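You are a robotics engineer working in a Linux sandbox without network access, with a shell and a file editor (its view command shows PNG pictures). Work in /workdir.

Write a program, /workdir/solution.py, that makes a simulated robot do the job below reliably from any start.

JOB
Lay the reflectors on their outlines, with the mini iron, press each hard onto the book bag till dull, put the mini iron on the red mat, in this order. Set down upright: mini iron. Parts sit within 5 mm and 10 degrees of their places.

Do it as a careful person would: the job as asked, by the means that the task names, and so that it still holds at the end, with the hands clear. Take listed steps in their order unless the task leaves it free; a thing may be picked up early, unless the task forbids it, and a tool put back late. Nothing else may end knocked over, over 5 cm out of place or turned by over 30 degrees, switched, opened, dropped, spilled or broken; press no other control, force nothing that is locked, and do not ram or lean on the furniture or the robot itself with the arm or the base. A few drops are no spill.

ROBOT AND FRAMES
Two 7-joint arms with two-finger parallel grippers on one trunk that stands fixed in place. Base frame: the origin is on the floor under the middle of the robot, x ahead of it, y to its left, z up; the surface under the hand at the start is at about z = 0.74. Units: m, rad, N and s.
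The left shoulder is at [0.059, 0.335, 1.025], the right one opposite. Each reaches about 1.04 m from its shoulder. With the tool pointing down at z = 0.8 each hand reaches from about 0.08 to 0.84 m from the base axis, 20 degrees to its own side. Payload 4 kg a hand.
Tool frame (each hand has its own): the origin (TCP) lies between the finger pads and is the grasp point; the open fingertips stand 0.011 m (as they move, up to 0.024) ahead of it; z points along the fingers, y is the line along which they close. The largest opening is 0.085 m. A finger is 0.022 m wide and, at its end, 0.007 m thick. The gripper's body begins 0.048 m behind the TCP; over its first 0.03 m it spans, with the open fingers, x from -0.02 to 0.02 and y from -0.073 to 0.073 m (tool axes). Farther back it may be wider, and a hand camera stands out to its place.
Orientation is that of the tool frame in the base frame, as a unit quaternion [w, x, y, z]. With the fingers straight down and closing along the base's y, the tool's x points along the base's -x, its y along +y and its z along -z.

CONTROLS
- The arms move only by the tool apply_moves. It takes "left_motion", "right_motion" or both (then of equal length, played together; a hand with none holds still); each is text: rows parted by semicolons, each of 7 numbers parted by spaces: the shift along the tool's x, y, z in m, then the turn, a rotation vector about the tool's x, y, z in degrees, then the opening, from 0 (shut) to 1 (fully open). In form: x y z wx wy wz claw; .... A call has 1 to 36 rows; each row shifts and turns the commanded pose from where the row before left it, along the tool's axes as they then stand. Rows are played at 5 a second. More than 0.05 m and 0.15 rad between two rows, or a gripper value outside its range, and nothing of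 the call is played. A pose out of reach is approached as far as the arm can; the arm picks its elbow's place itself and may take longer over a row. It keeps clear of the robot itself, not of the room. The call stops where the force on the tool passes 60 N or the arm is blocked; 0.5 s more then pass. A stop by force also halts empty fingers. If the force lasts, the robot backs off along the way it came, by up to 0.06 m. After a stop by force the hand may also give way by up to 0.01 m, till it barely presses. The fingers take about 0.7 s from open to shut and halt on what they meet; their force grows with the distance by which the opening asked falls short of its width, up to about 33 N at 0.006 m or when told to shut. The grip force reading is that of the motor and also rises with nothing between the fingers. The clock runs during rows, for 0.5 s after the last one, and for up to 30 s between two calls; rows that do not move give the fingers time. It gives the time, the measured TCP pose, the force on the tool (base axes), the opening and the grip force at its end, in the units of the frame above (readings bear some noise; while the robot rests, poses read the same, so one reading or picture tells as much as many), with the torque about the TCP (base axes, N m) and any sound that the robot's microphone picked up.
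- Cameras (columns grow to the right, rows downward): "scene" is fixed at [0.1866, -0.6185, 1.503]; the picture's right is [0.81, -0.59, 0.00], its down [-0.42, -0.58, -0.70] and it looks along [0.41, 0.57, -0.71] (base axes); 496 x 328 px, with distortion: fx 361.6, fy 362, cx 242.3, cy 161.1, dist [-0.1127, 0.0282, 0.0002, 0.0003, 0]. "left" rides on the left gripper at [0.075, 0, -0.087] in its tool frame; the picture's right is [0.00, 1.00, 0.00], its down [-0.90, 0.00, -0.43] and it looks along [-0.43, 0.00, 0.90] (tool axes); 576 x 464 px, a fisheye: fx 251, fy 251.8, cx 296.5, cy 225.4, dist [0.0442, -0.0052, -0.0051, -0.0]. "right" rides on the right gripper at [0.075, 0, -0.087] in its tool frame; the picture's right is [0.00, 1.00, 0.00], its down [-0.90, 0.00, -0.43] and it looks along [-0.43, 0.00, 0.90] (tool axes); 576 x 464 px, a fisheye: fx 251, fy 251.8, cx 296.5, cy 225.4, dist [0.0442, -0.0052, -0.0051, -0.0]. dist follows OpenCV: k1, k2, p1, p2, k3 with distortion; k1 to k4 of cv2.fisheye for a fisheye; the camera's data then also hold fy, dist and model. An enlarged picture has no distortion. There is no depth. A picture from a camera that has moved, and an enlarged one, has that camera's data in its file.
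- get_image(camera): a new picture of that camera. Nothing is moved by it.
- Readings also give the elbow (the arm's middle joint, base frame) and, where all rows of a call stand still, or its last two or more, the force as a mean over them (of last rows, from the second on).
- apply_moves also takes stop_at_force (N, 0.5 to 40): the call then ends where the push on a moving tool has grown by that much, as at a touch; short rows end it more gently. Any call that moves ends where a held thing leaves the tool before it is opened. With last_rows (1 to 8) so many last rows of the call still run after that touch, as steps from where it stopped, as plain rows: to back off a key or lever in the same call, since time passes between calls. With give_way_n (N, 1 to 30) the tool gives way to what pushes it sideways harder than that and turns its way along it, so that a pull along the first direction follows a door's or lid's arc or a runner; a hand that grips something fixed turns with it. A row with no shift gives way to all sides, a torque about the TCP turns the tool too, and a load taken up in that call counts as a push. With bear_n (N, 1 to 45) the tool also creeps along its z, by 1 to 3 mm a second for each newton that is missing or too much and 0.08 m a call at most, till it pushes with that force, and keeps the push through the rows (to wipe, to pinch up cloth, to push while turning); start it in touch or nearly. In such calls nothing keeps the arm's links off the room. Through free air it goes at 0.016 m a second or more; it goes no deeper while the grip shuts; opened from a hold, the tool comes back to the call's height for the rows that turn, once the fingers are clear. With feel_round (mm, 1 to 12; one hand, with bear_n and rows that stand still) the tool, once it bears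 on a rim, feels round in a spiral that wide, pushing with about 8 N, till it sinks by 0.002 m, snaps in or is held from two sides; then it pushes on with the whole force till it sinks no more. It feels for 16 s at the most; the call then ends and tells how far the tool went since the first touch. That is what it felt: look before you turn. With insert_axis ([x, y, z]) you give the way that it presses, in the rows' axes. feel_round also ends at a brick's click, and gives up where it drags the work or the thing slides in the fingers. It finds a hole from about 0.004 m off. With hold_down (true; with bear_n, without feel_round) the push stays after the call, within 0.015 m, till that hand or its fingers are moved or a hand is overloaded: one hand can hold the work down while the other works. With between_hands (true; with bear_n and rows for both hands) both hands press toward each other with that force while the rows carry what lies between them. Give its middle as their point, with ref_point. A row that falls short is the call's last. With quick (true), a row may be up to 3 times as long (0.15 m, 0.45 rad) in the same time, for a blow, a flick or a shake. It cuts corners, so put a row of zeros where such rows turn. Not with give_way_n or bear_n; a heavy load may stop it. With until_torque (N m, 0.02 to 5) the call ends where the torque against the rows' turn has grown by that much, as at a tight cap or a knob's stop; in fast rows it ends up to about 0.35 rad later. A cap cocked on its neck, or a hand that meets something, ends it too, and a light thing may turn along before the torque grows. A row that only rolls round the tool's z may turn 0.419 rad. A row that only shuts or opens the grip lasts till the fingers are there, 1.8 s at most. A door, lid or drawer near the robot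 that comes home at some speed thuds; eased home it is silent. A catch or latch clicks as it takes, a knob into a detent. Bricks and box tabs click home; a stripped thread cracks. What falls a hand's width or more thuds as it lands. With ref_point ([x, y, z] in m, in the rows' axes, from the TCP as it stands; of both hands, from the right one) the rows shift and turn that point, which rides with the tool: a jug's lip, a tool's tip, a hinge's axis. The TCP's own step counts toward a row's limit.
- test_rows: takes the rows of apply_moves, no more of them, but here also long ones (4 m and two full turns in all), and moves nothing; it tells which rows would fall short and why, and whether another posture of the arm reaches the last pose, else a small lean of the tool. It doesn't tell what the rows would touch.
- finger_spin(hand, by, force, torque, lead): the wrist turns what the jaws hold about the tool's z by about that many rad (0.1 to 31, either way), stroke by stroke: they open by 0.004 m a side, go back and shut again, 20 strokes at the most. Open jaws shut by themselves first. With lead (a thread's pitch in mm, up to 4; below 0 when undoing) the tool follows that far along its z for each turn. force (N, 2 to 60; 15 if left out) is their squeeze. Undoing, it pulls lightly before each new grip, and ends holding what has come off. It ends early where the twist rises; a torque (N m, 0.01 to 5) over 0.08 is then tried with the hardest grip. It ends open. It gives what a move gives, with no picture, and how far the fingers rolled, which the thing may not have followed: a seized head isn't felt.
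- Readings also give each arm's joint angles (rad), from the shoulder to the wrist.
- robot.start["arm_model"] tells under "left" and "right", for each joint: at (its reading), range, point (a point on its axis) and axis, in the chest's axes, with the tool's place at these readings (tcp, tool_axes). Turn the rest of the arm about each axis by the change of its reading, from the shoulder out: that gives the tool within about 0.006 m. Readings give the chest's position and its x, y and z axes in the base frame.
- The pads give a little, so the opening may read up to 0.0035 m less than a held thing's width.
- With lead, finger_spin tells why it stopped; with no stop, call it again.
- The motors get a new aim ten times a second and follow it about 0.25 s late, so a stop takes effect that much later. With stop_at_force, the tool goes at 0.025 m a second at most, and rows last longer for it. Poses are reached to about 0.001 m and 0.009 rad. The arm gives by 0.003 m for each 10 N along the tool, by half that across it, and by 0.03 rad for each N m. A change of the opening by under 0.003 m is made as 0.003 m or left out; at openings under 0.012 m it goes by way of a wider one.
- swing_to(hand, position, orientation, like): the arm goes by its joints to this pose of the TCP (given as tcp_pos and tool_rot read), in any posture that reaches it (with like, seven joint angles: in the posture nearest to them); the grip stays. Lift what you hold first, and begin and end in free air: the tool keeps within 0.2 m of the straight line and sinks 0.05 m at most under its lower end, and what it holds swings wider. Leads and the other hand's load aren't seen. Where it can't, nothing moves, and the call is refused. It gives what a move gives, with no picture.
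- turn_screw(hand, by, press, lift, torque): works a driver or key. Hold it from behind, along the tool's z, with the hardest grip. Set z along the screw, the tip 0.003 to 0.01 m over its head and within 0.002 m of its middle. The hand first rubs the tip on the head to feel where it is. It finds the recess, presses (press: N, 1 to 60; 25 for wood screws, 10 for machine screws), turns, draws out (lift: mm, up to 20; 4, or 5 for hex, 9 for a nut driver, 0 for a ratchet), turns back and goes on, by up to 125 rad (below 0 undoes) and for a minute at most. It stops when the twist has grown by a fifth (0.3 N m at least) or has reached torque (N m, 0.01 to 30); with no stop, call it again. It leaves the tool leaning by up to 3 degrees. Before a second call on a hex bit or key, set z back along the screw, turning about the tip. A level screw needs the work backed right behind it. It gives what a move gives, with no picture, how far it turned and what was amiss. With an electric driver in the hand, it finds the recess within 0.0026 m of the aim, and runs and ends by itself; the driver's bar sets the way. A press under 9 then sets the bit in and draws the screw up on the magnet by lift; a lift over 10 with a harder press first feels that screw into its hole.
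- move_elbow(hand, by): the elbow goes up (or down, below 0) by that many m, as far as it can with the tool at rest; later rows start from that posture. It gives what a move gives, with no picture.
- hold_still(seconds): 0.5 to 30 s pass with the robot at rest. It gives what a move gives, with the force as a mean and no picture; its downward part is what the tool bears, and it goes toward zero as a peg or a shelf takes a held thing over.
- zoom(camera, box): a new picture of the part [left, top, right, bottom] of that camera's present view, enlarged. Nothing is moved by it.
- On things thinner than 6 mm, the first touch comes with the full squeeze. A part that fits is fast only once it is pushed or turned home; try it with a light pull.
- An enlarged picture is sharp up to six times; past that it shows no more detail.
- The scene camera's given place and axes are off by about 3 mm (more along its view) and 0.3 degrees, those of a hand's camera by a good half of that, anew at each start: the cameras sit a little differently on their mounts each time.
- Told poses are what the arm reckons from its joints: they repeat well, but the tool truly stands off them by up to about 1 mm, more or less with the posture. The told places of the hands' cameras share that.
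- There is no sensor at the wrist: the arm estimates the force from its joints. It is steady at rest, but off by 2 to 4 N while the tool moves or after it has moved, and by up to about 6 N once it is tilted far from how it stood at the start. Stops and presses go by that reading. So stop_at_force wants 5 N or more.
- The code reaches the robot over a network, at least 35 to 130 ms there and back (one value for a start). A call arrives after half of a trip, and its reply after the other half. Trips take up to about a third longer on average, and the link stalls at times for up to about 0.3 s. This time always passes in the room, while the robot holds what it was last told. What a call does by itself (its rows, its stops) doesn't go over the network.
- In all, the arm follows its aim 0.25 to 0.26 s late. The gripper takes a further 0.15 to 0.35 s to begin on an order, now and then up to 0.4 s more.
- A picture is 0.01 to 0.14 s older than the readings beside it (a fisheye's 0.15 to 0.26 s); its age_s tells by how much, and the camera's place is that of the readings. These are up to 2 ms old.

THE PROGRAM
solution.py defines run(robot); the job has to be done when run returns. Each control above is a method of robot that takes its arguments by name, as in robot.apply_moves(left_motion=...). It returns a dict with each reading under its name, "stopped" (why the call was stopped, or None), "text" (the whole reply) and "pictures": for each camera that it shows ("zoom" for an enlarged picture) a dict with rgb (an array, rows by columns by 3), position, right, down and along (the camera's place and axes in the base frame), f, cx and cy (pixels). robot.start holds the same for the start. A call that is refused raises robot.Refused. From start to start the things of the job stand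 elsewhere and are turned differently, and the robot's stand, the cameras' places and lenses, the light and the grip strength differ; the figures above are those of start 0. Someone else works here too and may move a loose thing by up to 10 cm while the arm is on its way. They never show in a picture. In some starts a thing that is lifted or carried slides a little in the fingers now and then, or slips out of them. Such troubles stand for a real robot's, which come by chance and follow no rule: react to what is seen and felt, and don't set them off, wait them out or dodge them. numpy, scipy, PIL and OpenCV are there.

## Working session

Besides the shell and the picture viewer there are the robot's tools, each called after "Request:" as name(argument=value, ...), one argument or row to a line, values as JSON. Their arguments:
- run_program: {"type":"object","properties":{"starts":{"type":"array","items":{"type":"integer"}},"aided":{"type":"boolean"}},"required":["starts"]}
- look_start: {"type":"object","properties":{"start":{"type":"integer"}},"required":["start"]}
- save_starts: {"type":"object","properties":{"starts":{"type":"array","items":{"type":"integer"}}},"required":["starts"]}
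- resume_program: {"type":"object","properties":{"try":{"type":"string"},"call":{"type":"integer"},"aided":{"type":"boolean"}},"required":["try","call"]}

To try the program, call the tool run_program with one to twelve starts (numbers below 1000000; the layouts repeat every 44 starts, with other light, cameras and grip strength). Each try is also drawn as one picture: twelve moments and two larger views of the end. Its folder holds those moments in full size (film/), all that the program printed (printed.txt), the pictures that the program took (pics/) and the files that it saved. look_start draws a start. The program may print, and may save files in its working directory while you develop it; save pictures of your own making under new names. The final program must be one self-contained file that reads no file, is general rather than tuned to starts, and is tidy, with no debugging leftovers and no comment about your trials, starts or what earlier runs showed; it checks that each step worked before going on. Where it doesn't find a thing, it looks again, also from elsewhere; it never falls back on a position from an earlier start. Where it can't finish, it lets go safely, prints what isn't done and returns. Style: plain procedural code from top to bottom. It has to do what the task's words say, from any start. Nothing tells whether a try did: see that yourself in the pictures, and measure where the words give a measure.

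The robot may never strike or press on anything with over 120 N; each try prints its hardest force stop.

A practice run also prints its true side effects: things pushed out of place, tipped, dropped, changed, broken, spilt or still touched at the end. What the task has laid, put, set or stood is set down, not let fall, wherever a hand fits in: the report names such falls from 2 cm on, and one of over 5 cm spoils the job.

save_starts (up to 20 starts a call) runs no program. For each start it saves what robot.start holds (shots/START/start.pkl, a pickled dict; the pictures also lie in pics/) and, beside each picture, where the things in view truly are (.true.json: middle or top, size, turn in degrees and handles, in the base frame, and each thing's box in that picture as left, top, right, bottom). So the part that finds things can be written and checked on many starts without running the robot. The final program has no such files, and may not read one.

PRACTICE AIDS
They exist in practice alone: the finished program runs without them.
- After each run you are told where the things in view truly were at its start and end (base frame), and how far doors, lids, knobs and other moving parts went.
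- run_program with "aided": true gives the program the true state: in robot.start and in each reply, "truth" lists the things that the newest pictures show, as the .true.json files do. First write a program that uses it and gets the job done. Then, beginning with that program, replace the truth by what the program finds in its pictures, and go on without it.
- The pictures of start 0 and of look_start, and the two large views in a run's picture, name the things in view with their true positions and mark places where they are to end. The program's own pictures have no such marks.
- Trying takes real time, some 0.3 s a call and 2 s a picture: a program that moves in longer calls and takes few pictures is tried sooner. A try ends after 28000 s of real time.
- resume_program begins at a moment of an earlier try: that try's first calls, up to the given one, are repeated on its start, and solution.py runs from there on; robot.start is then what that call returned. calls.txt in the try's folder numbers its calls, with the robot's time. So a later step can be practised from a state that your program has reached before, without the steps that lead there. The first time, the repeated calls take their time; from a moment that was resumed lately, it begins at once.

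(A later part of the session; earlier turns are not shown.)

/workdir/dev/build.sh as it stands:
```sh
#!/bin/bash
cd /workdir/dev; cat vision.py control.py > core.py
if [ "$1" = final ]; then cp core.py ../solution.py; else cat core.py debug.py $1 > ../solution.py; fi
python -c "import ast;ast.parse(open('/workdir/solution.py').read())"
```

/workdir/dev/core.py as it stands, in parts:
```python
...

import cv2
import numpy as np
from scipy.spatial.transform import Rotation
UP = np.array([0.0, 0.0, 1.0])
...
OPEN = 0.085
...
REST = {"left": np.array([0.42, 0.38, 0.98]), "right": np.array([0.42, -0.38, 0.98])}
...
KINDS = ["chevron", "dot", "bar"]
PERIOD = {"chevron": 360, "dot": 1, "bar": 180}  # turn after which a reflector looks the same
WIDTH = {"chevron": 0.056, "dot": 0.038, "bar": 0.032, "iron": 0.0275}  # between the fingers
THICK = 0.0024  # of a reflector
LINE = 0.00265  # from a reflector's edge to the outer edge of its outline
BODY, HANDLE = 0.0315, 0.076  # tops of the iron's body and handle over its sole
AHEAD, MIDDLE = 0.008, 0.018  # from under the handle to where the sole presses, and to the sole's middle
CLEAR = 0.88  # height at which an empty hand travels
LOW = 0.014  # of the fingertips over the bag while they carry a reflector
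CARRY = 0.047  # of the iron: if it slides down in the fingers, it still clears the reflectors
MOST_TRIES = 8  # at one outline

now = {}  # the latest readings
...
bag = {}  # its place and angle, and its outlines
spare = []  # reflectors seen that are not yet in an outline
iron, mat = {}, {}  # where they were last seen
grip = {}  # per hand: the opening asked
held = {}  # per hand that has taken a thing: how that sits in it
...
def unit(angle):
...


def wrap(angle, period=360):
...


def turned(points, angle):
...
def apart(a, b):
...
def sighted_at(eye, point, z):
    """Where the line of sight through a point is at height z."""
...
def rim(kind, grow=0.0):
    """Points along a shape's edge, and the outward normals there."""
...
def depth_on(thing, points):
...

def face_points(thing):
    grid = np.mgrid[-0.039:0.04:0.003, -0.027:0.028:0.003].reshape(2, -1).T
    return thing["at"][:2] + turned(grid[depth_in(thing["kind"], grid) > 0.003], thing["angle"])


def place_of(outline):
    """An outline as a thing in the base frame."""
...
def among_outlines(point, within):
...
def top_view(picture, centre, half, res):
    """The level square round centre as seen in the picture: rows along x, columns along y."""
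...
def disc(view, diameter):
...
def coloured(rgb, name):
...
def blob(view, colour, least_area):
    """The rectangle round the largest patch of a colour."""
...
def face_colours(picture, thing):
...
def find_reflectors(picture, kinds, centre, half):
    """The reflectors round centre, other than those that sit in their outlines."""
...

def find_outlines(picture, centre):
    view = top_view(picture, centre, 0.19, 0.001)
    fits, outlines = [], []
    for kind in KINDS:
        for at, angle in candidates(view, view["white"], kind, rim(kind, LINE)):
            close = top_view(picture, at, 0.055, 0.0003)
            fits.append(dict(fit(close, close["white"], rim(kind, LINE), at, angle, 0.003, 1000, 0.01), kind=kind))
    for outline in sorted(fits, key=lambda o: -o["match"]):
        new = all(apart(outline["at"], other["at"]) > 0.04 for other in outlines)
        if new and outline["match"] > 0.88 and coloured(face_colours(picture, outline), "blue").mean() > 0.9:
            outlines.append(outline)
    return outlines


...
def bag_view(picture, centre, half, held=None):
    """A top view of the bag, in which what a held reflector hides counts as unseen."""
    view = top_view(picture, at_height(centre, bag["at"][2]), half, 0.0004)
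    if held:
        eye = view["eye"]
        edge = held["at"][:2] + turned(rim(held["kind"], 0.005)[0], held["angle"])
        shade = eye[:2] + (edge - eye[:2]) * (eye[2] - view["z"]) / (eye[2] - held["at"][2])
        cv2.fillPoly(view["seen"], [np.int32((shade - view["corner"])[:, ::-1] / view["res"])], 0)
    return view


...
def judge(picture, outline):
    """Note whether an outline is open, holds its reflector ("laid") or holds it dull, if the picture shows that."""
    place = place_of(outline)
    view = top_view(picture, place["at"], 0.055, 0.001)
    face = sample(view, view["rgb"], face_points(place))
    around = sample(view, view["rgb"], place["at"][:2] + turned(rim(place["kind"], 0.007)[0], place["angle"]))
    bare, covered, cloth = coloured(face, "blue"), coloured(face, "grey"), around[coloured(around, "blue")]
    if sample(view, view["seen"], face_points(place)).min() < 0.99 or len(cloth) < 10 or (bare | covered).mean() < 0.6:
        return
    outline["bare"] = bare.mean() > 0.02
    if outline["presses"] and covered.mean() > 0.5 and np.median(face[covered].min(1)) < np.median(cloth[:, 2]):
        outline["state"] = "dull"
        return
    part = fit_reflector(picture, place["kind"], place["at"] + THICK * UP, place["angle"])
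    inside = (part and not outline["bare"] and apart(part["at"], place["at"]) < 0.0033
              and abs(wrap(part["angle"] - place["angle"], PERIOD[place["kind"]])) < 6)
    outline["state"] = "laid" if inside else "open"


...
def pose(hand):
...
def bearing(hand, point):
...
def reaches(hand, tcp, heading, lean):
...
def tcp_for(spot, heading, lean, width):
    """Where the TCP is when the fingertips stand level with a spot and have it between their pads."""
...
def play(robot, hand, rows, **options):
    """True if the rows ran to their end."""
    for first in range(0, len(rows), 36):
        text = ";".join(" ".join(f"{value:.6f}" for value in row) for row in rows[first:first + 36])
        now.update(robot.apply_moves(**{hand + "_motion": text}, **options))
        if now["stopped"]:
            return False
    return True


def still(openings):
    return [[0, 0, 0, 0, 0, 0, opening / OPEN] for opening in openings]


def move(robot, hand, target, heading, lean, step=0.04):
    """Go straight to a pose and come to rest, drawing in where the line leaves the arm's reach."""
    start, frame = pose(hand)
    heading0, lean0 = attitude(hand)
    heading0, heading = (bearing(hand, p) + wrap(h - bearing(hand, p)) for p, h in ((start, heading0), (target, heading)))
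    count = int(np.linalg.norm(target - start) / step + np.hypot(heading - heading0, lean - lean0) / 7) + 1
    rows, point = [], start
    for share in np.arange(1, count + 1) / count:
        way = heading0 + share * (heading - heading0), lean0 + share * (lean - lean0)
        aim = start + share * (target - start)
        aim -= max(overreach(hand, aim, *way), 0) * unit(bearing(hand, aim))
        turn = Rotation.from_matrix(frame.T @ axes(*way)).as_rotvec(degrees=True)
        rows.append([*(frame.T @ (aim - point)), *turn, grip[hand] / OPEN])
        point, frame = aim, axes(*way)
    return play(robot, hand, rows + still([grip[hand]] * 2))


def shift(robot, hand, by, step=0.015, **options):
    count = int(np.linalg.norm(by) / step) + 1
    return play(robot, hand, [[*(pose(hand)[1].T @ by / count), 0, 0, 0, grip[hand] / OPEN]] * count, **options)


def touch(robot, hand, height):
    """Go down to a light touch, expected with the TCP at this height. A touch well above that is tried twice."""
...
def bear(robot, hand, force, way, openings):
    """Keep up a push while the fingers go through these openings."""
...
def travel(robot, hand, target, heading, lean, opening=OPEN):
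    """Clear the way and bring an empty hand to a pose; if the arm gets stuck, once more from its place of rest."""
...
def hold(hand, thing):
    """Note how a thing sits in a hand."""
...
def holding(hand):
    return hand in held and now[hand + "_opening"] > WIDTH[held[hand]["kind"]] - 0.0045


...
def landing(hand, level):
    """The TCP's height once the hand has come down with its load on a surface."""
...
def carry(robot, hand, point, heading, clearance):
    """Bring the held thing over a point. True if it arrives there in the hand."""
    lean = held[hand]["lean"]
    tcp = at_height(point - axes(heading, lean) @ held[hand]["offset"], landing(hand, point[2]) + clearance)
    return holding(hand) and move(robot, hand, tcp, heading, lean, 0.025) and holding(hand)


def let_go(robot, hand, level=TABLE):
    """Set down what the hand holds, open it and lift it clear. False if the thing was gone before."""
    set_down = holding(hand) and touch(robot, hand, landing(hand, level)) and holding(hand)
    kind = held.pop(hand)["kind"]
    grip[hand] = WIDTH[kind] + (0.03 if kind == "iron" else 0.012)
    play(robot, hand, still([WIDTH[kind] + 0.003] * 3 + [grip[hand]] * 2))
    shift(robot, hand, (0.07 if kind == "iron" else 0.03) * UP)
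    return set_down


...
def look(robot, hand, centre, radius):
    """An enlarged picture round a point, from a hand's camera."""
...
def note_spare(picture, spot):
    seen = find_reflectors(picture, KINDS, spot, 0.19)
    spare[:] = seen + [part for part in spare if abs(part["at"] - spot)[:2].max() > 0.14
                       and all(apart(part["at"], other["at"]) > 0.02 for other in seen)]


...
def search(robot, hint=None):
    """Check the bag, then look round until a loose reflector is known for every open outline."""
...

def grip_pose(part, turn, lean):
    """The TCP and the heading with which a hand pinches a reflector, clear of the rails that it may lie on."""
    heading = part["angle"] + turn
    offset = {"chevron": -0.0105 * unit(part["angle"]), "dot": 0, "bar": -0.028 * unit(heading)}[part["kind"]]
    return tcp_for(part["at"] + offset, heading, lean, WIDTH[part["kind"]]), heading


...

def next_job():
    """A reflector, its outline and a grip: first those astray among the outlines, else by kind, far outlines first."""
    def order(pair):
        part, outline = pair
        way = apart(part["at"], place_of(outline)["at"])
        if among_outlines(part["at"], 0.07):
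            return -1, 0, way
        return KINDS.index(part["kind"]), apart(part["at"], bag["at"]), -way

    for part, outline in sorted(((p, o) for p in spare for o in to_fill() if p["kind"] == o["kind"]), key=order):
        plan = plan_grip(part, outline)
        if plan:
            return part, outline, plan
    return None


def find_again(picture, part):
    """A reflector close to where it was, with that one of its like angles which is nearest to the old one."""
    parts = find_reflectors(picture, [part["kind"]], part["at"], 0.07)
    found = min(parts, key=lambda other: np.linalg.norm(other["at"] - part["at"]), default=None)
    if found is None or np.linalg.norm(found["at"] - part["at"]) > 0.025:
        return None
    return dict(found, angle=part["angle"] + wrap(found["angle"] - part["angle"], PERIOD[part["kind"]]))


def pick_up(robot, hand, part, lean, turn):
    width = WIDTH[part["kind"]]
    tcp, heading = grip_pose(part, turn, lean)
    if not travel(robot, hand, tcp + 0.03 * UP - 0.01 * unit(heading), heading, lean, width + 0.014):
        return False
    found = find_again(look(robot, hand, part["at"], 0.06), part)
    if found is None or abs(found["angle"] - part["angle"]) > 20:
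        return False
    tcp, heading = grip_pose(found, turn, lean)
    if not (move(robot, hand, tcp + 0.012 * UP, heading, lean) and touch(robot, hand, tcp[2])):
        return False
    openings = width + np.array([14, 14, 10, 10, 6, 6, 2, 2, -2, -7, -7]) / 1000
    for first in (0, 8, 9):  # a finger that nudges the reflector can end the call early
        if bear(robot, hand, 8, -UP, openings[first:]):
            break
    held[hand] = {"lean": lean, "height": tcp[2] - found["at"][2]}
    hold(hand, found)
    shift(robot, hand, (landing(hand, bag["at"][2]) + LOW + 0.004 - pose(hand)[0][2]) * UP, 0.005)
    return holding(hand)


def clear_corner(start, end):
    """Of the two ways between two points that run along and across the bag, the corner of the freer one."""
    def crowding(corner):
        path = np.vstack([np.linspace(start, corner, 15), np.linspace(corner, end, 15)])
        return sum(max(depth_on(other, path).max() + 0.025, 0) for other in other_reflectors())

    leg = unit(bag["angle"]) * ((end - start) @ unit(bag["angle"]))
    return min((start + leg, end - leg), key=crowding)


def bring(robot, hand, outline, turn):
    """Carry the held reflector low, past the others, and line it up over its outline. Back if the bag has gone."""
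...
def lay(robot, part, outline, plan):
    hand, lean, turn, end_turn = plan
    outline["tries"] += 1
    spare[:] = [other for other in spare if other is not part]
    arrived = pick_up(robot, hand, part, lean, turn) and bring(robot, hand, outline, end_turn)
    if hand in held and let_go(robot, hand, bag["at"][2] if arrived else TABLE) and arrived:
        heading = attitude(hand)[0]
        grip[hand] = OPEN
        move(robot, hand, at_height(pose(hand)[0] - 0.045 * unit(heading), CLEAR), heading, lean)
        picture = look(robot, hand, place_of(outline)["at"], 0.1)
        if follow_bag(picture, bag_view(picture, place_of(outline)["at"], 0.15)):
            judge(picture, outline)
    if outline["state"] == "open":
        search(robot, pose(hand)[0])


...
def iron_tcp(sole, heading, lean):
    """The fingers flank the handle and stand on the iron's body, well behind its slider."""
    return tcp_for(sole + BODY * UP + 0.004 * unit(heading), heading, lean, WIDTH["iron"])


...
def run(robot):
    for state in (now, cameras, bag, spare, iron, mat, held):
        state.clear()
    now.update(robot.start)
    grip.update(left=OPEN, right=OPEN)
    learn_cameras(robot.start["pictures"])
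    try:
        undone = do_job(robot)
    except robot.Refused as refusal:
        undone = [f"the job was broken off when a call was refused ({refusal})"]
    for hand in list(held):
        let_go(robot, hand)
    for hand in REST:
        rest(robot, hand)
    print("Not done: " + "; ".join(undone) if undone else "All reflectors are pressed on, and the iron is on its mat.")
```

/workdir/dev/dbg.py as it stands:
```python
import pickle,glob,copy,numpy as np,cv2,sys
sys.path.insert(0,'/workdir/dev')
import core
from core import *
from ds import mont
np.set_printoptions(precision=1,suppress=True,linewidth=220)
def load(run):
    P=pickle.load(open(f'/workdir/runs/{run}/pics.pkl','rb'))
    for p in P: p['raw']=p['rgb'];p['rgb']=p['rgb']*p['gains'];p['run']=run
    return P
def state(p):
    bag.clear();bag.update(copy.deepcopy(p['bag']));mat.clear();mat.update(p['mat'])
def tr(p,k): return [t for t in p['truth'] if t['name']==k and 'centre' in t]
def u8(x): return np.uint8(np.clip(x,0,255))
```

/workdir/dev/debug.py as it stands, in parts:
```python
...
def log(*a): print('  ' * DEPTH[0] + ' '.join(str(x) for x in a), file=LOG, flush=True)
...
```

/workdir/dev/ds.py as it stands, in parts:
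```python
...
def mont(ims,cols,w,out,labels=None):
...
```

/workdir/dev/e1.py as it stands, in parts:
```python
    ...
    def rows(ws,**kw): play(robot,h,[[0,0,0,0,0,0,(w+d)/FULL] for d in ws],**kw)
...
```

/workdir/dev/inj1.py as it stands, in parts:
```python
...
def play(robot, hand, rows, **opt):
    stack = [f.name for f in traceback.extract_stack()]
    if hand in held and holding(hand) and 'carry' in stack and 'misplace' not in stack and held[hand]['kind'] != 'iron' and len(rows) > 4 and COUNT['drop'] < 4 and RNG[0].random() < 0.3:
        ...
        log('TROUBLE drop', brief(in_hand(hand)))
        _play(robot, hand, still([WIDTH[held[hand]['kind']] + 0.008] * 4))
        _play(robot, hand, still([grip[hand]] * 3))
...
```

```bash
cd /workdir/dev; grep -n -e 'pick_up$' -e 'find_again' -e 'pick_up [FT]' ../runs/018_start51/log.txt | head -44 | sed 's/{.*}//; s/  */ /g' | cut -c1-150 | paste - - - | cut -c1-230 | head -16;  grep -n 'pic .* pick_up' ../runs/018_start57/log.txt | head -9 | sed 's/{.*}//' | paste -s; cat > t8.py <<'E'
from dbg import *
ims=[];lab=[]
for run,idx in (('018_start53',(33,34)),('018_start57',None),('018_start51',None)):
    P=load(run)
    if idx is None:
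        pk=[i for i,p in enumerate(P) if p['tag']=='pick_up']
        idx=(pk[3]-1,pk[3]) if run.endswith('57') else (pk[1]-1,pk[1],pk[2],pk[3])
    for i in idx: ims.append(u8(P[i]['rgb']));lab.append(f'{run} {i}')
mont(ims,4,420,'a.png',lab)
E
python t8.py
```

```text
32: # 13 zoom pic 4 pick_up	33: < find_again <chevron [0.6059 0.1508 0.7564] 270.2 m1.00> <chevron [0.6034 0.1467 0.757 ] 270.1 m1.00>([0.607, 0.147, 0.757], -90.0, 0)	39: < pick_up True 
74: # 34 zoom pic 7 pick_up	75: < find_again <chevron [0.5823 0.114 0.7541] 288.3 m0.80> <chevron [0.5779 0.115 0.7496] 291.4 m1.00>([0.581, 0.116, 0.755], -69.0, 10)	80: < pick_up False 
109: # 49 zoom pic 10 pick_up	110: < find_again None <chevron [0.5752 0.1143 0.751 ] 291.0 m1.00>([0.579, 0.115, 0.755], -69.0, 10)	111: < pick_up False 
137: # 59 zoom pic 13 pick_up	138: < find_again <chevron [0.576 0.1173 0.7558] 292.6 m0.90> <chevron [0.5755 0.114 0.7498] 291.1 m1.00>([0.579, 0.115, 0.755], -69.0, 10)	144: < pick_up False 
176: # 78 zoom pic 16 pick_up	177: < find_again None <chevron [0.5731 0.112 0.7494] 294.3 m1.00>([0.576, 0.113, 0.755], -66.0, 9)	178: < pick_up False 
205: # 89 zoom pic 19 pick_up	206: < find_again None <chevron [0.5728 0.1122 0.7499] 294.0 m1.00>([0.576, 0.113, 0.755], -66.0, 9)	207: < pick_up False 
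233: # 99 zoom pic 22 pick_up	234: < find_again <chevron [0.5781 0.1108 0.7537] 291.6 m0.84> <chevron [0.5733 0.1123 0.7499] 294.1 m1.00>([0.576, 0.113, 0.755], -66.0, 9)	239: < pick_up False 
264: # 111 zoom pic 24 pick_up	265: < find_again <chevron [0.585 0.0934 0.7511] 242.2 m1.00> <chevron [0.5842 0.094 0.7523] 242.0 m0.92>([0.585, 0.095, 0.75], -118.0, 0)	271: < pick_up False 
296: # 124 zoom pic 26 pick_up	297: < find_again <chevron [0.5854 0.0938 0.7523] 242.2 m1.00> <chevron [0.5842 0.0942 0.7522] 241.7 m0.92>([0.585, 0.095, 0.75], -118.0, 0)	303: < pick_up True 
334: # 140 zoom pic 28 pick_up	335: < find_again <chevron [0.588 0.0988 0.7501] 243.8 m0.98> <chevron [0.5861 0.0933 0.7527] 244.2 m0.94>([0.587, 0.095, 0.75], -116.0, 0)	341: < pick_up True 
364: # 157 zoom pic 31 pick_up	365: < find_again <chevron [0.6056 0.219 0.7564] 270.4 m1.00> <chevron [0.6033 0.2144 0.7574] 270.2 m1.00>([0.607, 0.215, 0.757], -90.0, 0)	371: < pick_up True 
402: # 175 zoom pic 33 pick_up	403: < find_again <chevron [0.6052 0.2871 0.7569] 270.2 m1.00> <chevron [0.603 0.2818 0.7579] 270.1 m1.00>([0.607, 0.283, 0.757], -90.0, 0)	408: < pick_up True 
445: # 195 zoom pic 36 pick_up	446: < find_again <chevron [0.6091 0.1268 0.7577] 243.2 m1.00> <chevron [0.6056 0.1225 0.7583] 243.3 m1.00>([0.609, 0.123, 0.757], -117.0, 0)	452: < pick_up True 
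485: # 213 zoom pic 38 pick_up	486: < find_again <chevron [0.6169 0.1822 0.7563] 268.4 m1.00> <chevron [0.6123 0.1855 0.7583] 268.3 m1.00>([0.616, 0.186, 0.757], -92.0, 0)	491: < pick_up True 
523: # 229 zoom pic 40 pick_up	524: < find_again <chevron [0.6165 0.0164 0.7664] 269.6 m1.00> <chevron [0.6124 0.0177 0.7664] 269.5 m1.00>([0.616, 0.019, 0.766], -91.0, 0)	
32:    # 13 zoom  pic 4 pick_up	62:    # 30 zoom  pic 7 pick_up	91:    # 46 zoom  pic 10 pick_up	132:    # 66 zoom  pic 13 pick_up	160:    # 76 zoom  pic 16 pick_up	188:    # 86 zoom  pic 19 pick_up	216:    # 96 zoom  pic 22 pick_up	244:    # 106 zoom  pic 25 pick_up	272:    # 116 zoom  pic 28 pick_up
```

View /workdir/dev/a.png

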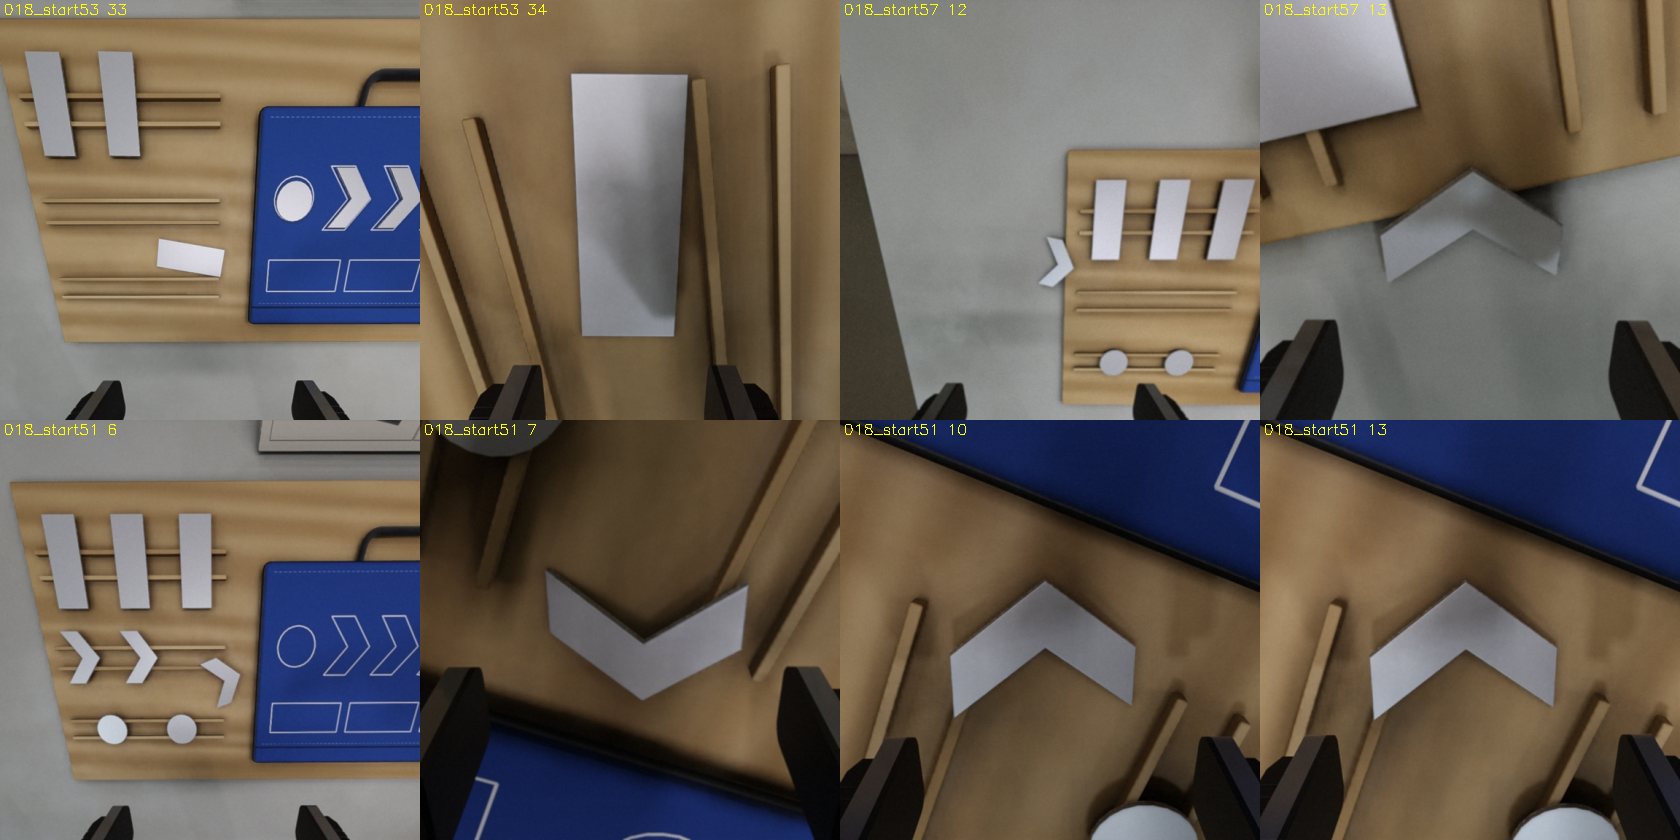

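```bash
cd /workdir/dev; cat > t8.py <<'E'
from dbg import *
def clutter(picture, part):
    view = top_view(picture, part["at"], 0.06, 0.001)
    image = cv2.morphologyEx(view["rgb"][..., 1], cv2.MORPH_OPEN, disc(view, 0.002))
    gx, gy = np.gradient(np.log(image + 30))
    points = view["corner"] + np.argwhere(np.hypot(gx, gy) > 0.045) * view["res"]
    return view,points[depth_on(part, points) < -0.004]
ims=[];lab=[]
for run,i,ks in (('018_start53',33,(0,1,2)),('018_start57',12,(0,1,2,3,4,5)),('018_start51',6,(0,1,2,3,4,5,6,7)),('017_start101',23,(0,)),('017_start103',30,(0,1)),('017_start110',2,(0,3,6)),('017_start104',2,(0,3,6)),('017_start107',2,(0,3,6)),('017_start111',2,(0,3,6))):
    p=load(run)[i];state(p)
    spot=sighted_at(p['position'],p['position']+p['along'],bag['at'][2])
    sp=find_reflectors(p,KINDS,spot,0.19)
    for k in ks:
        if k>=len(sp): continue
        v,pts=clutter(p,sp[k])
        im=cv2.resize(u8(v['rgb']),None,fx=2,fy=2)
        for a,b in np.int32((pts-v['corner'])/v['res']*2+0.5): im[a,b]=(255,0,0)
        ims.append(im[::-1,::-1].copy());lab.append(f'{run[9:]}')
mont(ims,8,220,'a.png',lab)
E
python t8.py
```

```text
(no output)
```

View /workdir/dev/a.png

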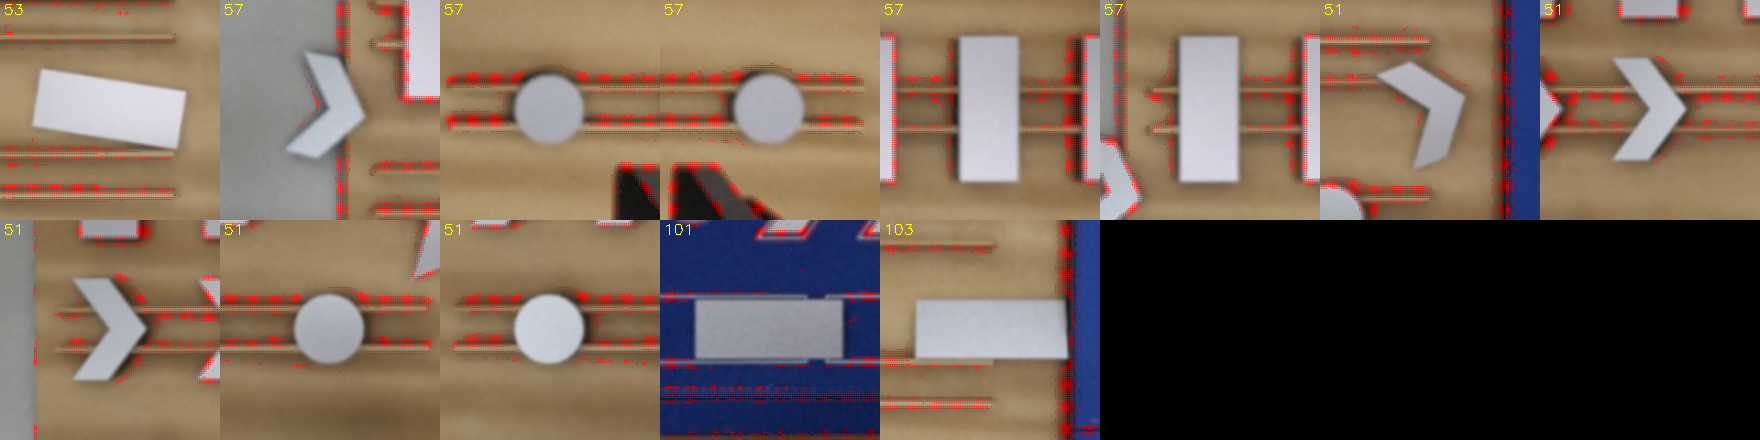

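```bash
cd /workdir/dev; python - <<'E'
s=open('vision.py').read()
s=s.replace('''WIDTH = {"chevron": 0.056, "dot": 0.038, "bar": 0.032, "iron": 0.0275}  # between the fingers
''','''PINCHES = {  # ways to take one: the hand's heading to it, where along it, how wide it is there, and a cost
    "chevron": [(0, -0.0105, 0.056, 0), (180, -0.0105, 0.056, 0), (90, 0.0064, 0.028, 30), (270, 0.0064, 0.028, 30)],
    "dot": [(turn, 0, 0.038, 20 if turn % 180 else 0) for turn in range(0, 360, 30)],
    "bar": [(0, -0.028, 0.032, 0), (180, 0.028, 0.032, 0), (0, 0, 0.032, 15), (180, 0, 0.032, 15),
            (0, 0.028, 0.032, 30), (180, -0.028, 0.032, 30), (90, 0, 0.08, 40), (270, 0, 0.08, 40)],
}
''')
s=s.replace('''BODY, HANDLE = 0.0315, 0.076  # tops of the iron's body and handle over its sole
''','''BODY, HANDLE = 0.0315, 0.076  # tops of the iron's body and handle over its sole
HANDLE_WIDTH = 0.0275
''')
s=s.replace("MOST_TRIES = 8 ","MOST_TRIES = 14 ")
s=s.replace('''iron, mat = {}, {}''','''failures = []  # hand, middle and heading of each grip that did not get its reflector laid
iron, mat = {}, {}''')
s=s.replace('''def find_outlines(''','''def clutter(picture, part):
    """Points on the edges of whatever lies round a reflector: rails, the bag's side, the board's."""
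    view = top_view(picture, part["at"], 0.06, 0.001)
    steep = np.hypot(*np.gradient(np.log(view["rgb"][..., 1] + 30))) > 0.045
    points = view["corner"] + np.argwhere(steep) * view["res"]
    if among_outlines(part["at"], 0.035):
        return points[:0]
    return points[depth_on(part, points) < -0.005]


def find_outlines(''')
s=s.replace('''def face_points(thing):''','''def rim_points(thing, grow=0.0):
    return thing["at"][:2] + turned(rim(thing["kind"], grow)[0], thing["angle"])


def face_points(thing):''')
s=s.replace('''        edge = held["at"][:2] + turned(rim(held["kind"], 0.005)[0], held["angle"])
        shade = eye[:2] + (edge - eye[:2])''','''        shade = eye[:2] + (rim_points(held, 0.005) - eye[:2])''')
s=s.replace('''place["at"][:2] + turned(rim(place["kind"], 0.007)[0], place["angle"]))''','''rim_points(place, 0.007))''')
open('vision.py','w').write(s)

c=open('control.py').read()
c=c.replace('''        text = ";".join(" ".join(f"{value:.6f}" for value in row) for row in rows[first:first + 36])
''','''        text = ";".join(" ".join(f"{value:.6f}" for value in (*row[:6], min(row[6] / OPEN, 1)))
                        for row in rows[first:first + 36])
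''')
c=c.replace('''    """True if the rows ran to their end."""''','''    """Play rows of shift, turn and opening. True if they ran to their end."""''')
c=c.replace("opening / OPEN] for opening in openings]","opening] for opening in openings]")
c=c.replace("*turn, grip[hand] / OPEN])","*turn, grip[hand]])").replace("0, 0, 0, grip[hand] / OPEN]]","0, 0, 0, grip[hand]]]")
c=c.replace('''    return hand in held and now[hand + "_opening"] > WIDTH[held[hand]["kind"]] - 0.0045
''','''    return hand in held and -0.0045 < now[hand + "_opening"] - held[hand]["width"] < 0.003
''')
c=c.replace('''    return holding(hand) and move(robot, hand, tcp, heading, lean, 0.025) and holding(hand)
''','''    rise = tcp[2] - pose(hand)[0][2]
    if not holding(hand) or rise > 0.005 and not shift(robot, hand, rise * UP):
        return False
    return move(robot, hand, tcp, heading, lean, 0.025) and holding(hand)
''')
c=c.replace('''    kind = held.pop(hand)["kind"]
    grip[hand] = WIDTH[kind] + (0.03 if kind == "iron" else 0.012)
    play(robot, hand, still([WIDTH[kind] + 0.003] * 3 + [grip[hand]] * 2))
    shift(robot, hand, (0.07 if kind == "iron" else 0.03) * UP)
''','''    thing = held.pop(hand)
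    play_room, lift = (0.03, 0.07) if thing["kind"] == "iron" else (0.012, 0.03)
    grip[hand] = thing["width"] + play_room
    play(robot, hand, still([thing["width"] + 0.003] * 3 + [grip[hand]] * 2))
    shift(robot, hand, lift * UP)
'''.replace('play_room','gap'))
c=c.replace('''    seen = find_reflectors(picture, KINDS, spot, 0.19)
''','''    seen = [dict(part, clutter=clutter(picture, part)) for part in find_reflectors(picture, KINDS, spot, 0.19)]
''')
old=c[c.index('def grip_pose('):c.index('def next_job(')]
new='''def pinch_at(thing, pinch):
    """The middle and the heading of a pinch on a reflector."""
    return thing["at"] + pinch[1] * unit(thing["angle"]), thing["angle"] + pinch[0]


def grip_pose(thing, pinch, lean):
    middle, heading = pinch_at(thing, pinch)
    return tcp_for(middle, heading, lean, pinch[2]), heading


def other_reflectors(part=None):
    filled = [place_of(outline) for outline in bag["outlines"] if outline["state"] != "open"]
    return filled + [other for other in spare if other is not part]


def under_fingers(thing, pinch, points):
    """How many of these points lie where the fingers come down and shut."""
    middle, heading = pinch_at(thing, pinch)
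    x, y = abs(turned(points - middle[:2], -heading)).T
    return ((x < 0.012) & (y > pinch[2] / 2) & (y < min(pinch[2] + 0.014, OPEN) / 2 + 0.007)).sum()


def grip_cost(hand, thing, pinch, lean, others):
    tcp, heading = grip_pose(thing, pinch, lean)
    if not reaches(hand, tcp, heading, lean):
        return np.inf
    return 100 * (under_fingers(thing, pinch, others) > 0) + abs(wrap(heading - bearing(hand, tcp))) / 30


def failed_like(hand, middle, heading):
    """How often a grip along this line has failed here; with this very hand and heading it counts twice."""
    return sum((abs(wrap(way - heading, 180)) < 20) + (abs(wrap(way - heading)) < 20 and other == hand) * 1
               for other, at, way in failures if apart(at, middle) < 0.012)


def plan_grip(part, outline):
    """The hand, its lean and its pinch on the reflector, and its heading to the outline. None if nothing reaches."""
    others = np.vstack([rim_points(other) for other in other_reflectors(part)] + [np.zeros(2)])
    place, plans = place_of(outline), []
    for hand, pinch in product(REST, PINCHES[part["kind"]]):
        risk = pinch[3] + 2 * max(under_fingers(part, pinch, part["clutter"]) - 10, 0)
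        risk += 40 * failed_like(hand, *pinch_at(part, pinch)) + 5 * apart(pose(hand)[0], part["at"])
        for lean in range(-20, 41, 5):
            cost = risk + abs(lean) + grip_cost(hand, part, pinch, lean, others)
            for spin in range(0, 360, max(PERIOD[part["kind"]], 30)) if cost < np.inf else ():
                end = grip_cost(hand, dict(place, angle=place["angle"] + spin), pinch, lean, others)
                plans.append((cost + end + abs(wrap(spin)) / 40, hand, lean, pinch, pinch[0] + spin))
    best = min(plans, default=[np.inf])
    return best[1:] if best[0] < np.inf else None


'''
c=c.replace(old,new)
old=c[c.index('def find_again('):c.index('def clear_corner(')]
new='''def find_again(picture, part):
    """A reflector close to where it was. One that lies aslant fits badly from near, so its colour has to do."""
    parts = find_reflectors(picture, [part["kind"]], part["at"], 0.07)
    found = min(parts, key=lambda other: np.linalg.norm(other["at"] - part["at"]), default=None)
    if found is None or np.linalg.norm(found["at"] - part["at"]) > 0.025:
        return part if coloured(face_colours(picture, part), "grey").mean() > 0.6 else None
    turn = wrap(found["angle"] - part["angle"], PERIOD[part["kind"]])
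    return dict(found, angle=part["angle"] + turn) if abs(turn) < 20 else None


def pick_up(robot, hand, part, lean, pinch):
    width = pinch[2]
    tcp, heading = grip_pose(part, pinch, lean)
    if not travel(robot, hand, tcp + 0.03 * UP - 0.01 * unit(heading), heading, lean, width + 0.014):
        return False
    found = find_again(look(robot, hand, part["at"], 0.06), part)
    if found is None:
        return False
    tcp, heading = grip_pose(found, pinch, lean)
    if not (move(robot, hand, tcp + 0.012 * UP, heading, lean) and touch(robot, hand, tcp[2])):
        return False
    openings = width + np.array([14, 14, 10, 10, 6, 6, 2, 2, -2, -7, -7]) / 1000
    for first in (0, 8, 9):  # a finger that nudges the reflector can end the call early
        if bear(robot, hand, 8, -UP, openings[first:]):
            break
    held[hand] = {"lean": lean, "width": width, "height": tcp[2] - found["at"][2]}
    hold(hand, found)
    rise = landing(hand, bag["at"][2]) + LOW + 0.004 - pose(hand)[0][2]
    return holding(hand) and shift(robot, hand, rise * UP, 0.005) and holding(hand)


'''
c=c.replace(old,new)
c=c.replace('''    hand, lean, turn, end_turn = plan
''','''    hand, lean, pinch, turn = plan
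''')
c=c.replace('''pick_up(robot, hand, part, lean, turn) and bring(robot, hand, outline, end_turn)''','''pick_up(robot, hand, part, lean, pinch) and bring(robot, hand, outline, turn)''')
c=c.replace('''    if outline["state"] == "open":
        search(robot, pose(hand)[0])''','''    if outline["state"] == "open":
        failures.append((hand, *pinch_at(part, pinch)))
        search(robot, pose(hand)[0])''')
c=c.replace('WIDTH["iron"]','HANDLE_WIDTH')
c=c.replace('''held[hand] = {"lean": lean, "height": tcp[2] - found["at"][2]}''','''held[hand] = {"lean": lean, "width": HANDLE_WIDTH, "height": tcp[2] - found["at"][2]}''')
c=c.replace("(now, cameras, bag, spare, iron, mat, held)","(now, cameras, bag, spare, failures, iron, mat, held)")
open('control.py','w').write(c)
s=open('vision.py').read()
s=s.replace("import cv2\n","from itertools import product\n\nimport cv2\n")
open('vision.py','w').write(s)
i=open('inj1.py').read().replace("WIDTH[held[hand]['kind']] + 0.008","held[hand]['width'] + 0.008")
open('inj1.py','w').write(i)
E
grep -n 'WIDTH\[' *.py | grep -e vision.py -e control.py; ./build.sh
grep -h 'o 0.0[0-9]* .*' ../runs/017_start10[1-4]/log.txt | grep -A0 "bear_n': 35" | grep -o ' o [0-9.]*' | sort | uniq -c
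cat > t12.py <<'E'
from dbg import *
import core,sys,os,time,collections
from multiprocessing import Pool
runs=[os.path.basename(d) for d in sorted(glob.glob('/workdir/runs/01[678]_start*'))]
def one(run):
    P=load(run);out=[]
    k=[i for i,p in enumerate(P) if p['tag']=='pick_up'][0]
    spare.clear()
    for h in REST: now[h+'_tcp_pos']=REST[h];now[h+'_tool_rot']=[0,0,1,0]
    state(P[k])
    for p in P[k-2:k]:
        spot=sighted_at(p['position'],p['position']+p['along'],bag['at'][2]);spot[0]=bag['at'][0]
        note_spare(p,spot)
    for part in spare:
        o=[o for o in bag['outlines'] if o['kind']==part['kind']][0]
        t=time.time();plan=plan_grip(part,o)
        out.append((part['kind'],plan[2][3],[int(under_fingers(part,q,part['clutter'])) for q in PINCHES[part['kind']] if q[3]==0],plan[1],time.time()-t))
    return run,out
with Pool(8) as pool: R=pool.map(one,runs)
for run,out in R: print(run,len(out),' '.join(f"{k[0]}{c}:{max(n)}" for k,c,n,l,t in out),round(max(o[4] for o in out),2))
E
python t12.py
```

```text
      8  o 0.0275
     16  o 0.0276
      8  o 0.0277
016_start12 8 c0:0 c0:0 c0:0 d0:9 d0:10 b30:85 b40:63 b40:73 0.78
016_start16 8 c0:0 c0:0 c0:0 d0:9 d0:4 b30:52 b30:43 b40:72 1.12
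016_start2 8 c0:0 c0:0 c0:0 d0:5 d0:12 b30:97 b40:77 b30:51 1.23
016_start20 8 c0:0 c0:0 c0:0 d0:4 d0:8 b40:44 b40:80 b40:40 1.27
016_start3 8 c0:0 c0:0 c0:0 d0:6 d0:2 b40:58 b30:34 b40:49 1.0
016_start4 8 c0:0 c0:0 c0:1 d0:18 d0:15 b40:62 b30:76 b40:72 0.74
016_start7 8 c0:0 c0:0 c0:0 d0:26 d0:30 b40:71 b40:46 b40:66 1.45
016_start9 8 c0:0 c0:0 c0:0 d0:20 d0:35 b40:49 b40:58 b30:28 1.09
017_start101 8 c0:2 c0:5 c0:1 d0:26 d0:28 b30:75 b40:58 b40:94 1.32
017_start102 8 c0:0 c0:0 c0:0 d0:2 d0:6 b30:44 b30:64 b30:58 1.45
017_start103 8 c0:0 c0:0 c0:1 d0:13 d0:15 b30:63 b40:66 b30:46 0.93
017_start104 8 c0:0 c0:0 c0:0 d0:11 d0:12 b30:39 b30:82 b40:54 0.96
017_start105 8 c0:0 c0:0 c0:0 d0:15 d0:8 b30:55 b40:73 b40:58 0.73
017_start106 8 c0:0 c0:0 c0:0 d0:9 d0:12 b40:81 b30:49 b40:77 0.54
017_start107 8 c0:0 c0:0 c0:0 d0:5 d0:12 b40:86 b40:31 b40:88 0.8
017_start108 8 c0:0 c0:0 c0:0 d0:16 d0:9 b40:60 b30:31 b40:84 0.8
017_start109 8 c0:0 c0:0 c0:0 d0:16 d0:14 b40:87 b30:40 b40:72 0.72
017_start110 8 c0:0 c0:0 c0:0 d0:14 d0:16 b40:58 b40:84 b40:99 0.73
017_start111 8 c0:0 c0:0 c0:0 d0:12 d0:12 b0:21 b40:33 b30:63 1.03
017_start112 8 c0:0 c0:0 c0:0 d0:38 d0:14 b0:29 b30:89 b40:78 1.12
018_start50 8 c0:0 c0:0 c0:0 d0:10 d0:5 b40:64 b40:88 b30:47 1.06
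018_start51 8 c0:0 c0:0 c0:0 d0:25 d0:17 b40:80 b40:50 b30:84 1.21
018_start52 8 c0:0 c0:0 c0:0 d0:20 d0:24 b30:61 b40:73 b30:29 1.23
018_start53 8 c0:0 c0:0 c0:0 d0:8 d0:5 b30:33 b40:69 b40:74 0.72
018_start54 8 c0:0 c0:0 c0:0 d0:21 d0:29 b40:63 b40:104 b40:70 0.98
018_start55 8 c0:1 c0:0 c0:1 d0:28 d0:27 b40:127 b40:68 b40:70 0.21
018_start56 8 c0:0 c0:0 c0:0 d0:19 d0:16 b40:51 b40:108 b30:79 0.18
018_start57 8 c0:0 c0:0 c0:0 d0:7 d0:4 b30:73 b30:30 b40:69 0.78
```

```bash
cd /workdir/dev; cat > t13.py <<'E'
from dbg import *
import core,sys,os,time,collections
from multiprocessing import Pool
runs=[os.path.basename(d) for d in sorted(glob.glob('/workdir/runs/01[678]_start*'))]
def one(run):
    P=load(run)
    k=[i for i,p in enumerate(P) if p['tag']=='pick_up'][0]
    spare.clear()
    state(P[k])
    for p in P[k-2:k]:
        spot=sighted_at(p['position'],p['position']+p['along'],bag['at'][2]);spot[0]=bag['at'][0]
        note_spare(p,spot)
    return list(spare)
with Pool(8) as pool: R=pool.map(one,runs)
H=np.zeros((3,120,120))
for sp in R:
    for p in sp:
        a=p['angle'] if p['kind']=='chevron' else 0
        q=np.int32(np.round((p['clutter']-p['at'][:2])*1000+60)).clip(0,119)
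        H[KINDS.index(p['kind'])][q[:,0],q[:,1]]+=1
ims=[u8(h/h.max()*255)[::-1,::-1].copy() for h in H]
mont(ims,3,480,'a.png')
E
python t13.py
```

```text
(no output)
```

View /workdir/dev/a.png

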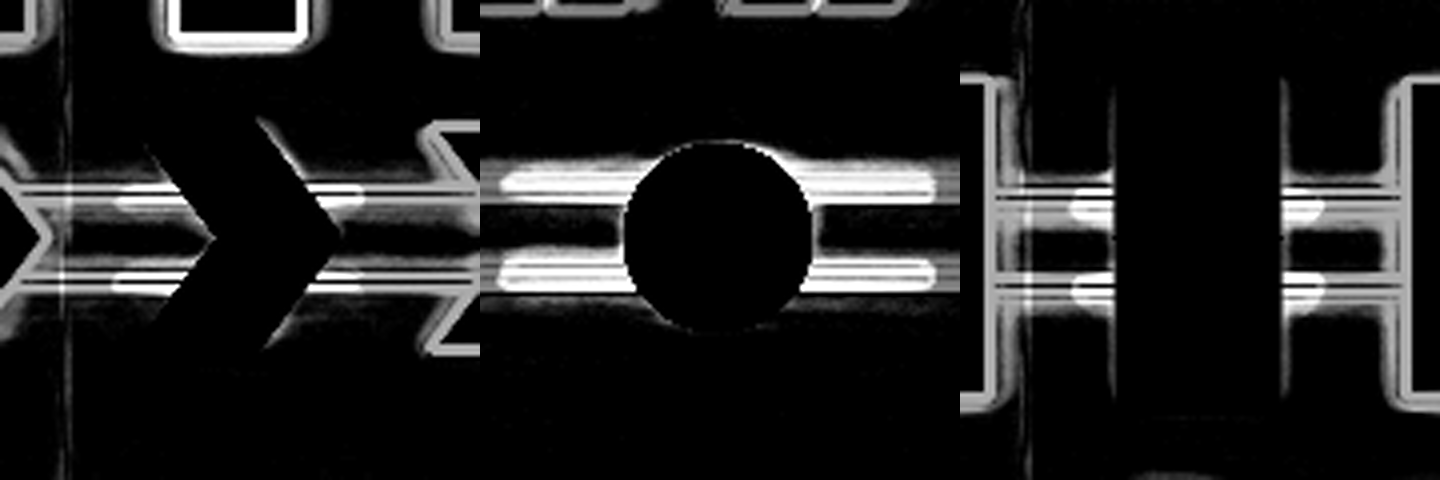

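```bash
cd /workdir/dev; sed -i 's/depth_on(part, points) < -0.005\]/depth_on(part, points) < -0.0065]/' vision.py; sed -i 's/((x < 0.012) \& (y > pinch/((x < 0.008) \& (y > pinch/; s/others = np.vstack(\[rim_points(other) for other/others = np.vstack([rim_points(other, 0.002) for other/' control.py; ./build.sh inj1.py; python t12.py | cut -c1-80
```

```text
016_start12 8 c0:0 c0:0 c0:0 d0:0 d0:0 b0:0 b0:0 b0:15 0.57
016_start16 8 c0:0 c0:0 c0:0 d0:0 d0:0 b0:0 b0:0 b0:0 1.3
016_start2 8 c0:0 c0:0 c0:0 d0:0 d0:0 b0:0 b0:1 b0:0 0.66
016_start20 8 c0:0 c0:0 c0:0 d0:0 d0:0 b0:1 b0:7 b0:0 1.27
016_start3 8 c0:0 c0:0 c0:0 d0:0 d0:0 b0:3 b0:0 b0:1 1.4
016_start4 8 c0:0 c0:0 c0:0 d0:0 d0:0 b0:6 b0:6 b0:13 1.48
016_start7 8 c0:0 c0:0 c0:0 d0:1 d0:0 b0:1 b0:0 b0:2 0.99
016_start9 8 c0:0 c0:0 c0:0 d0:0 d0:0 b0:1 b0:9 b0:0 1.04
017_start101 8 c0:1 c0:0 c0:1 d0:5 d0:0 b0:5 b0:1 b0:17 1.14
017_start102 8 c0:0 c0:0 c0:0 d0:0 d0:0 b0:0 b0:0 b0:0 1.45
017_start103 8 c0:0 c0:0 c0:0 d0:2 d0:0 b0:1 b0:4 b0:2 0.54
017_start104 8 c0:0 c0:0 c0:0 d0:0 d0:0 b0:2 b0:0 b0:1 0.6
017_start105 8 c0:0 c0:0 c0:0 d0:0 d0:0 b0:0 b0:16 b0:0 0.6
017_start106 8 c0:0 c0:0 c0:0 d0:0 d0:0 b0:4 b0:0 b0:5 1.31
017_start107 8 c0:0 c0:0 c0:0 d0:0 d0:0 b0:15 b0:0 b0:1 1.15
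017_start108 8 c0:0 c0:0 c0:0 d0:0 d0:0 b0:4 b0:3 b0:2 1.34
017_start109 8 c0:0 c0:0 c0:0 d0:0 d0:0 b0:4 b0:0 b0:3 1.15
017_start110 8 c0:0 c0:0 c0:0 d0:2 d0:0 b0:2 b0:16 b0:8 0.29
017_start111 8 c0:0 c0:0 c0:0 d0:0 d0:0 b0:0 b0:3 b0:3 1.21
017_start112 8 c0:0 c0:0 c0:0 d0:0 d0:0 b0:0 b0:8 b0:18 1.19
018_start50 8 c0:0 c0:0 c0:0 d0:0 d0:0 b0:3 b0:16 b0:0 1.39
018_start51 8 c0:0 c0:0 c0:0 d0:0 d0:0 b0:11 b0:0 b0:1 1.27
018_start52 8 c0:0 c0:0 c0:0 d0:0 d0:0 b0:1 b0:1 b0:0 0.89
018_start53 8 c0:0 c0:0 c0:0 d0:0 d0:0 b0:0 b0:5 b0:1 0.51
018_start54 8 c0:0 c0:0 c0:0 d0:0 d0:0 b0:3 b0:15 b0:0 0.88
018_start55 8 c0:0 c0:0 c0:1 d0:0 d0:1 b0:22 b0:7 b0:8 0.56
018_start56 8 c0:0 c0:0 c0:0 d0:0 d0:0 b0:1 b0:16 b0:7 0.37
018_start57 8 c0:0 c0:0 c0:0 d0:0 d0:0 b0:1 b0:0 b0:5 0.21
```

```bash
cd /workdir; grep -n -e follow_bag runs/018_start53/log.txt | sed 's/  */ /g' | awk -F: '$1>460' | cut -c1-120 | awk '{k=$4; if(k!=p){print; p=k}}' | head -20; cd dev; cat > t8.py <<'E'
from dbg import *
P=load('018_start53')
idx=[38,39,40,41]
mont([u8(P[i]['rgb']) for i in idx],4,420,'a.png',idx)
for i in idx:
    p=P[i];state(p);print(blob(top_view(p, bag["at"], 0.35, 0.002), "blue", 0.05),bag['at']*1000)
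E
python t8.py
```

```text
465: < follow_bag False <bag [0.6408 0.0231 0.7659] 89.9 lllllooo>[([0.662, -0.121, 0.756], -87.0, 0)]
487: < follow_bag True <bag [0.6407 0.0232 0.7659] 93.0 lllllooo>[([0.662, -0.121, 0.756], -87.0, 0)]
490: < follow_bag False <bag [0.6407 0.0232 0.7659] 93.0 lllllooo>[([0.662, -0.121, 0.756], -87.0, 0)]
574: < follow_bag True <bag [0.6399 0.0232 0.7659] 93.0 lllllooo>[([0.662, -0.121, 0.756], -87.0, 0)]
577: < follow_bag False <bag [0.6399 0.0232 0.7659] 93.0 lllllooo>[([0.662, -0.121, 0.756], -87.0, 0)]
659: < follow_bag True <bag [0.6391 0.0232 0.7659] 93.3 lllllooo>[([0.661, -0.121, 0.756], -87.0, 0)]
662: < follow_bag False <bag [0.6391 0.0232 0.7659] 93.3 lllllooo>[([0.661, -0.121, 0.756], -87.0, 0)]
743: < follow_bag True <bag [0.6387 0.0233 0.7659] 93.3 lllllooo>[([0.661, -0.121, 0.756], -87.0, 0)]
746: < follow_bag False <bag [0.6387 0.0233 0.7659] 93.3 lllllooo>[([0.661, -0.121, 0.756], -87.0, 0)]
1379: < follow_bag True <bag [ 0.6399 -0.1223 0.769 ] 94.5 lllllooo>[([0.656, -0.124, 0.756], -86.0, 0)]
1579:< follow_bag True <bag [ 0.643 -0.1206 0.7659] 94.4 llllloll>[([0.657, -0.122, 0.756], -86.0, 0)]
{'at': array([ 0.6, -0.1,  0.8]), 'angle': 93.27048802375793} [640.8  23.1 765.9]
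None [640.8  23.1 765.9]
{'at': array([ 0.6, -0.1,  0.8]), 'angle': 93.30186581611633} [640.8  23.1 765.9]
None [640.8  23.1 765.9]
```

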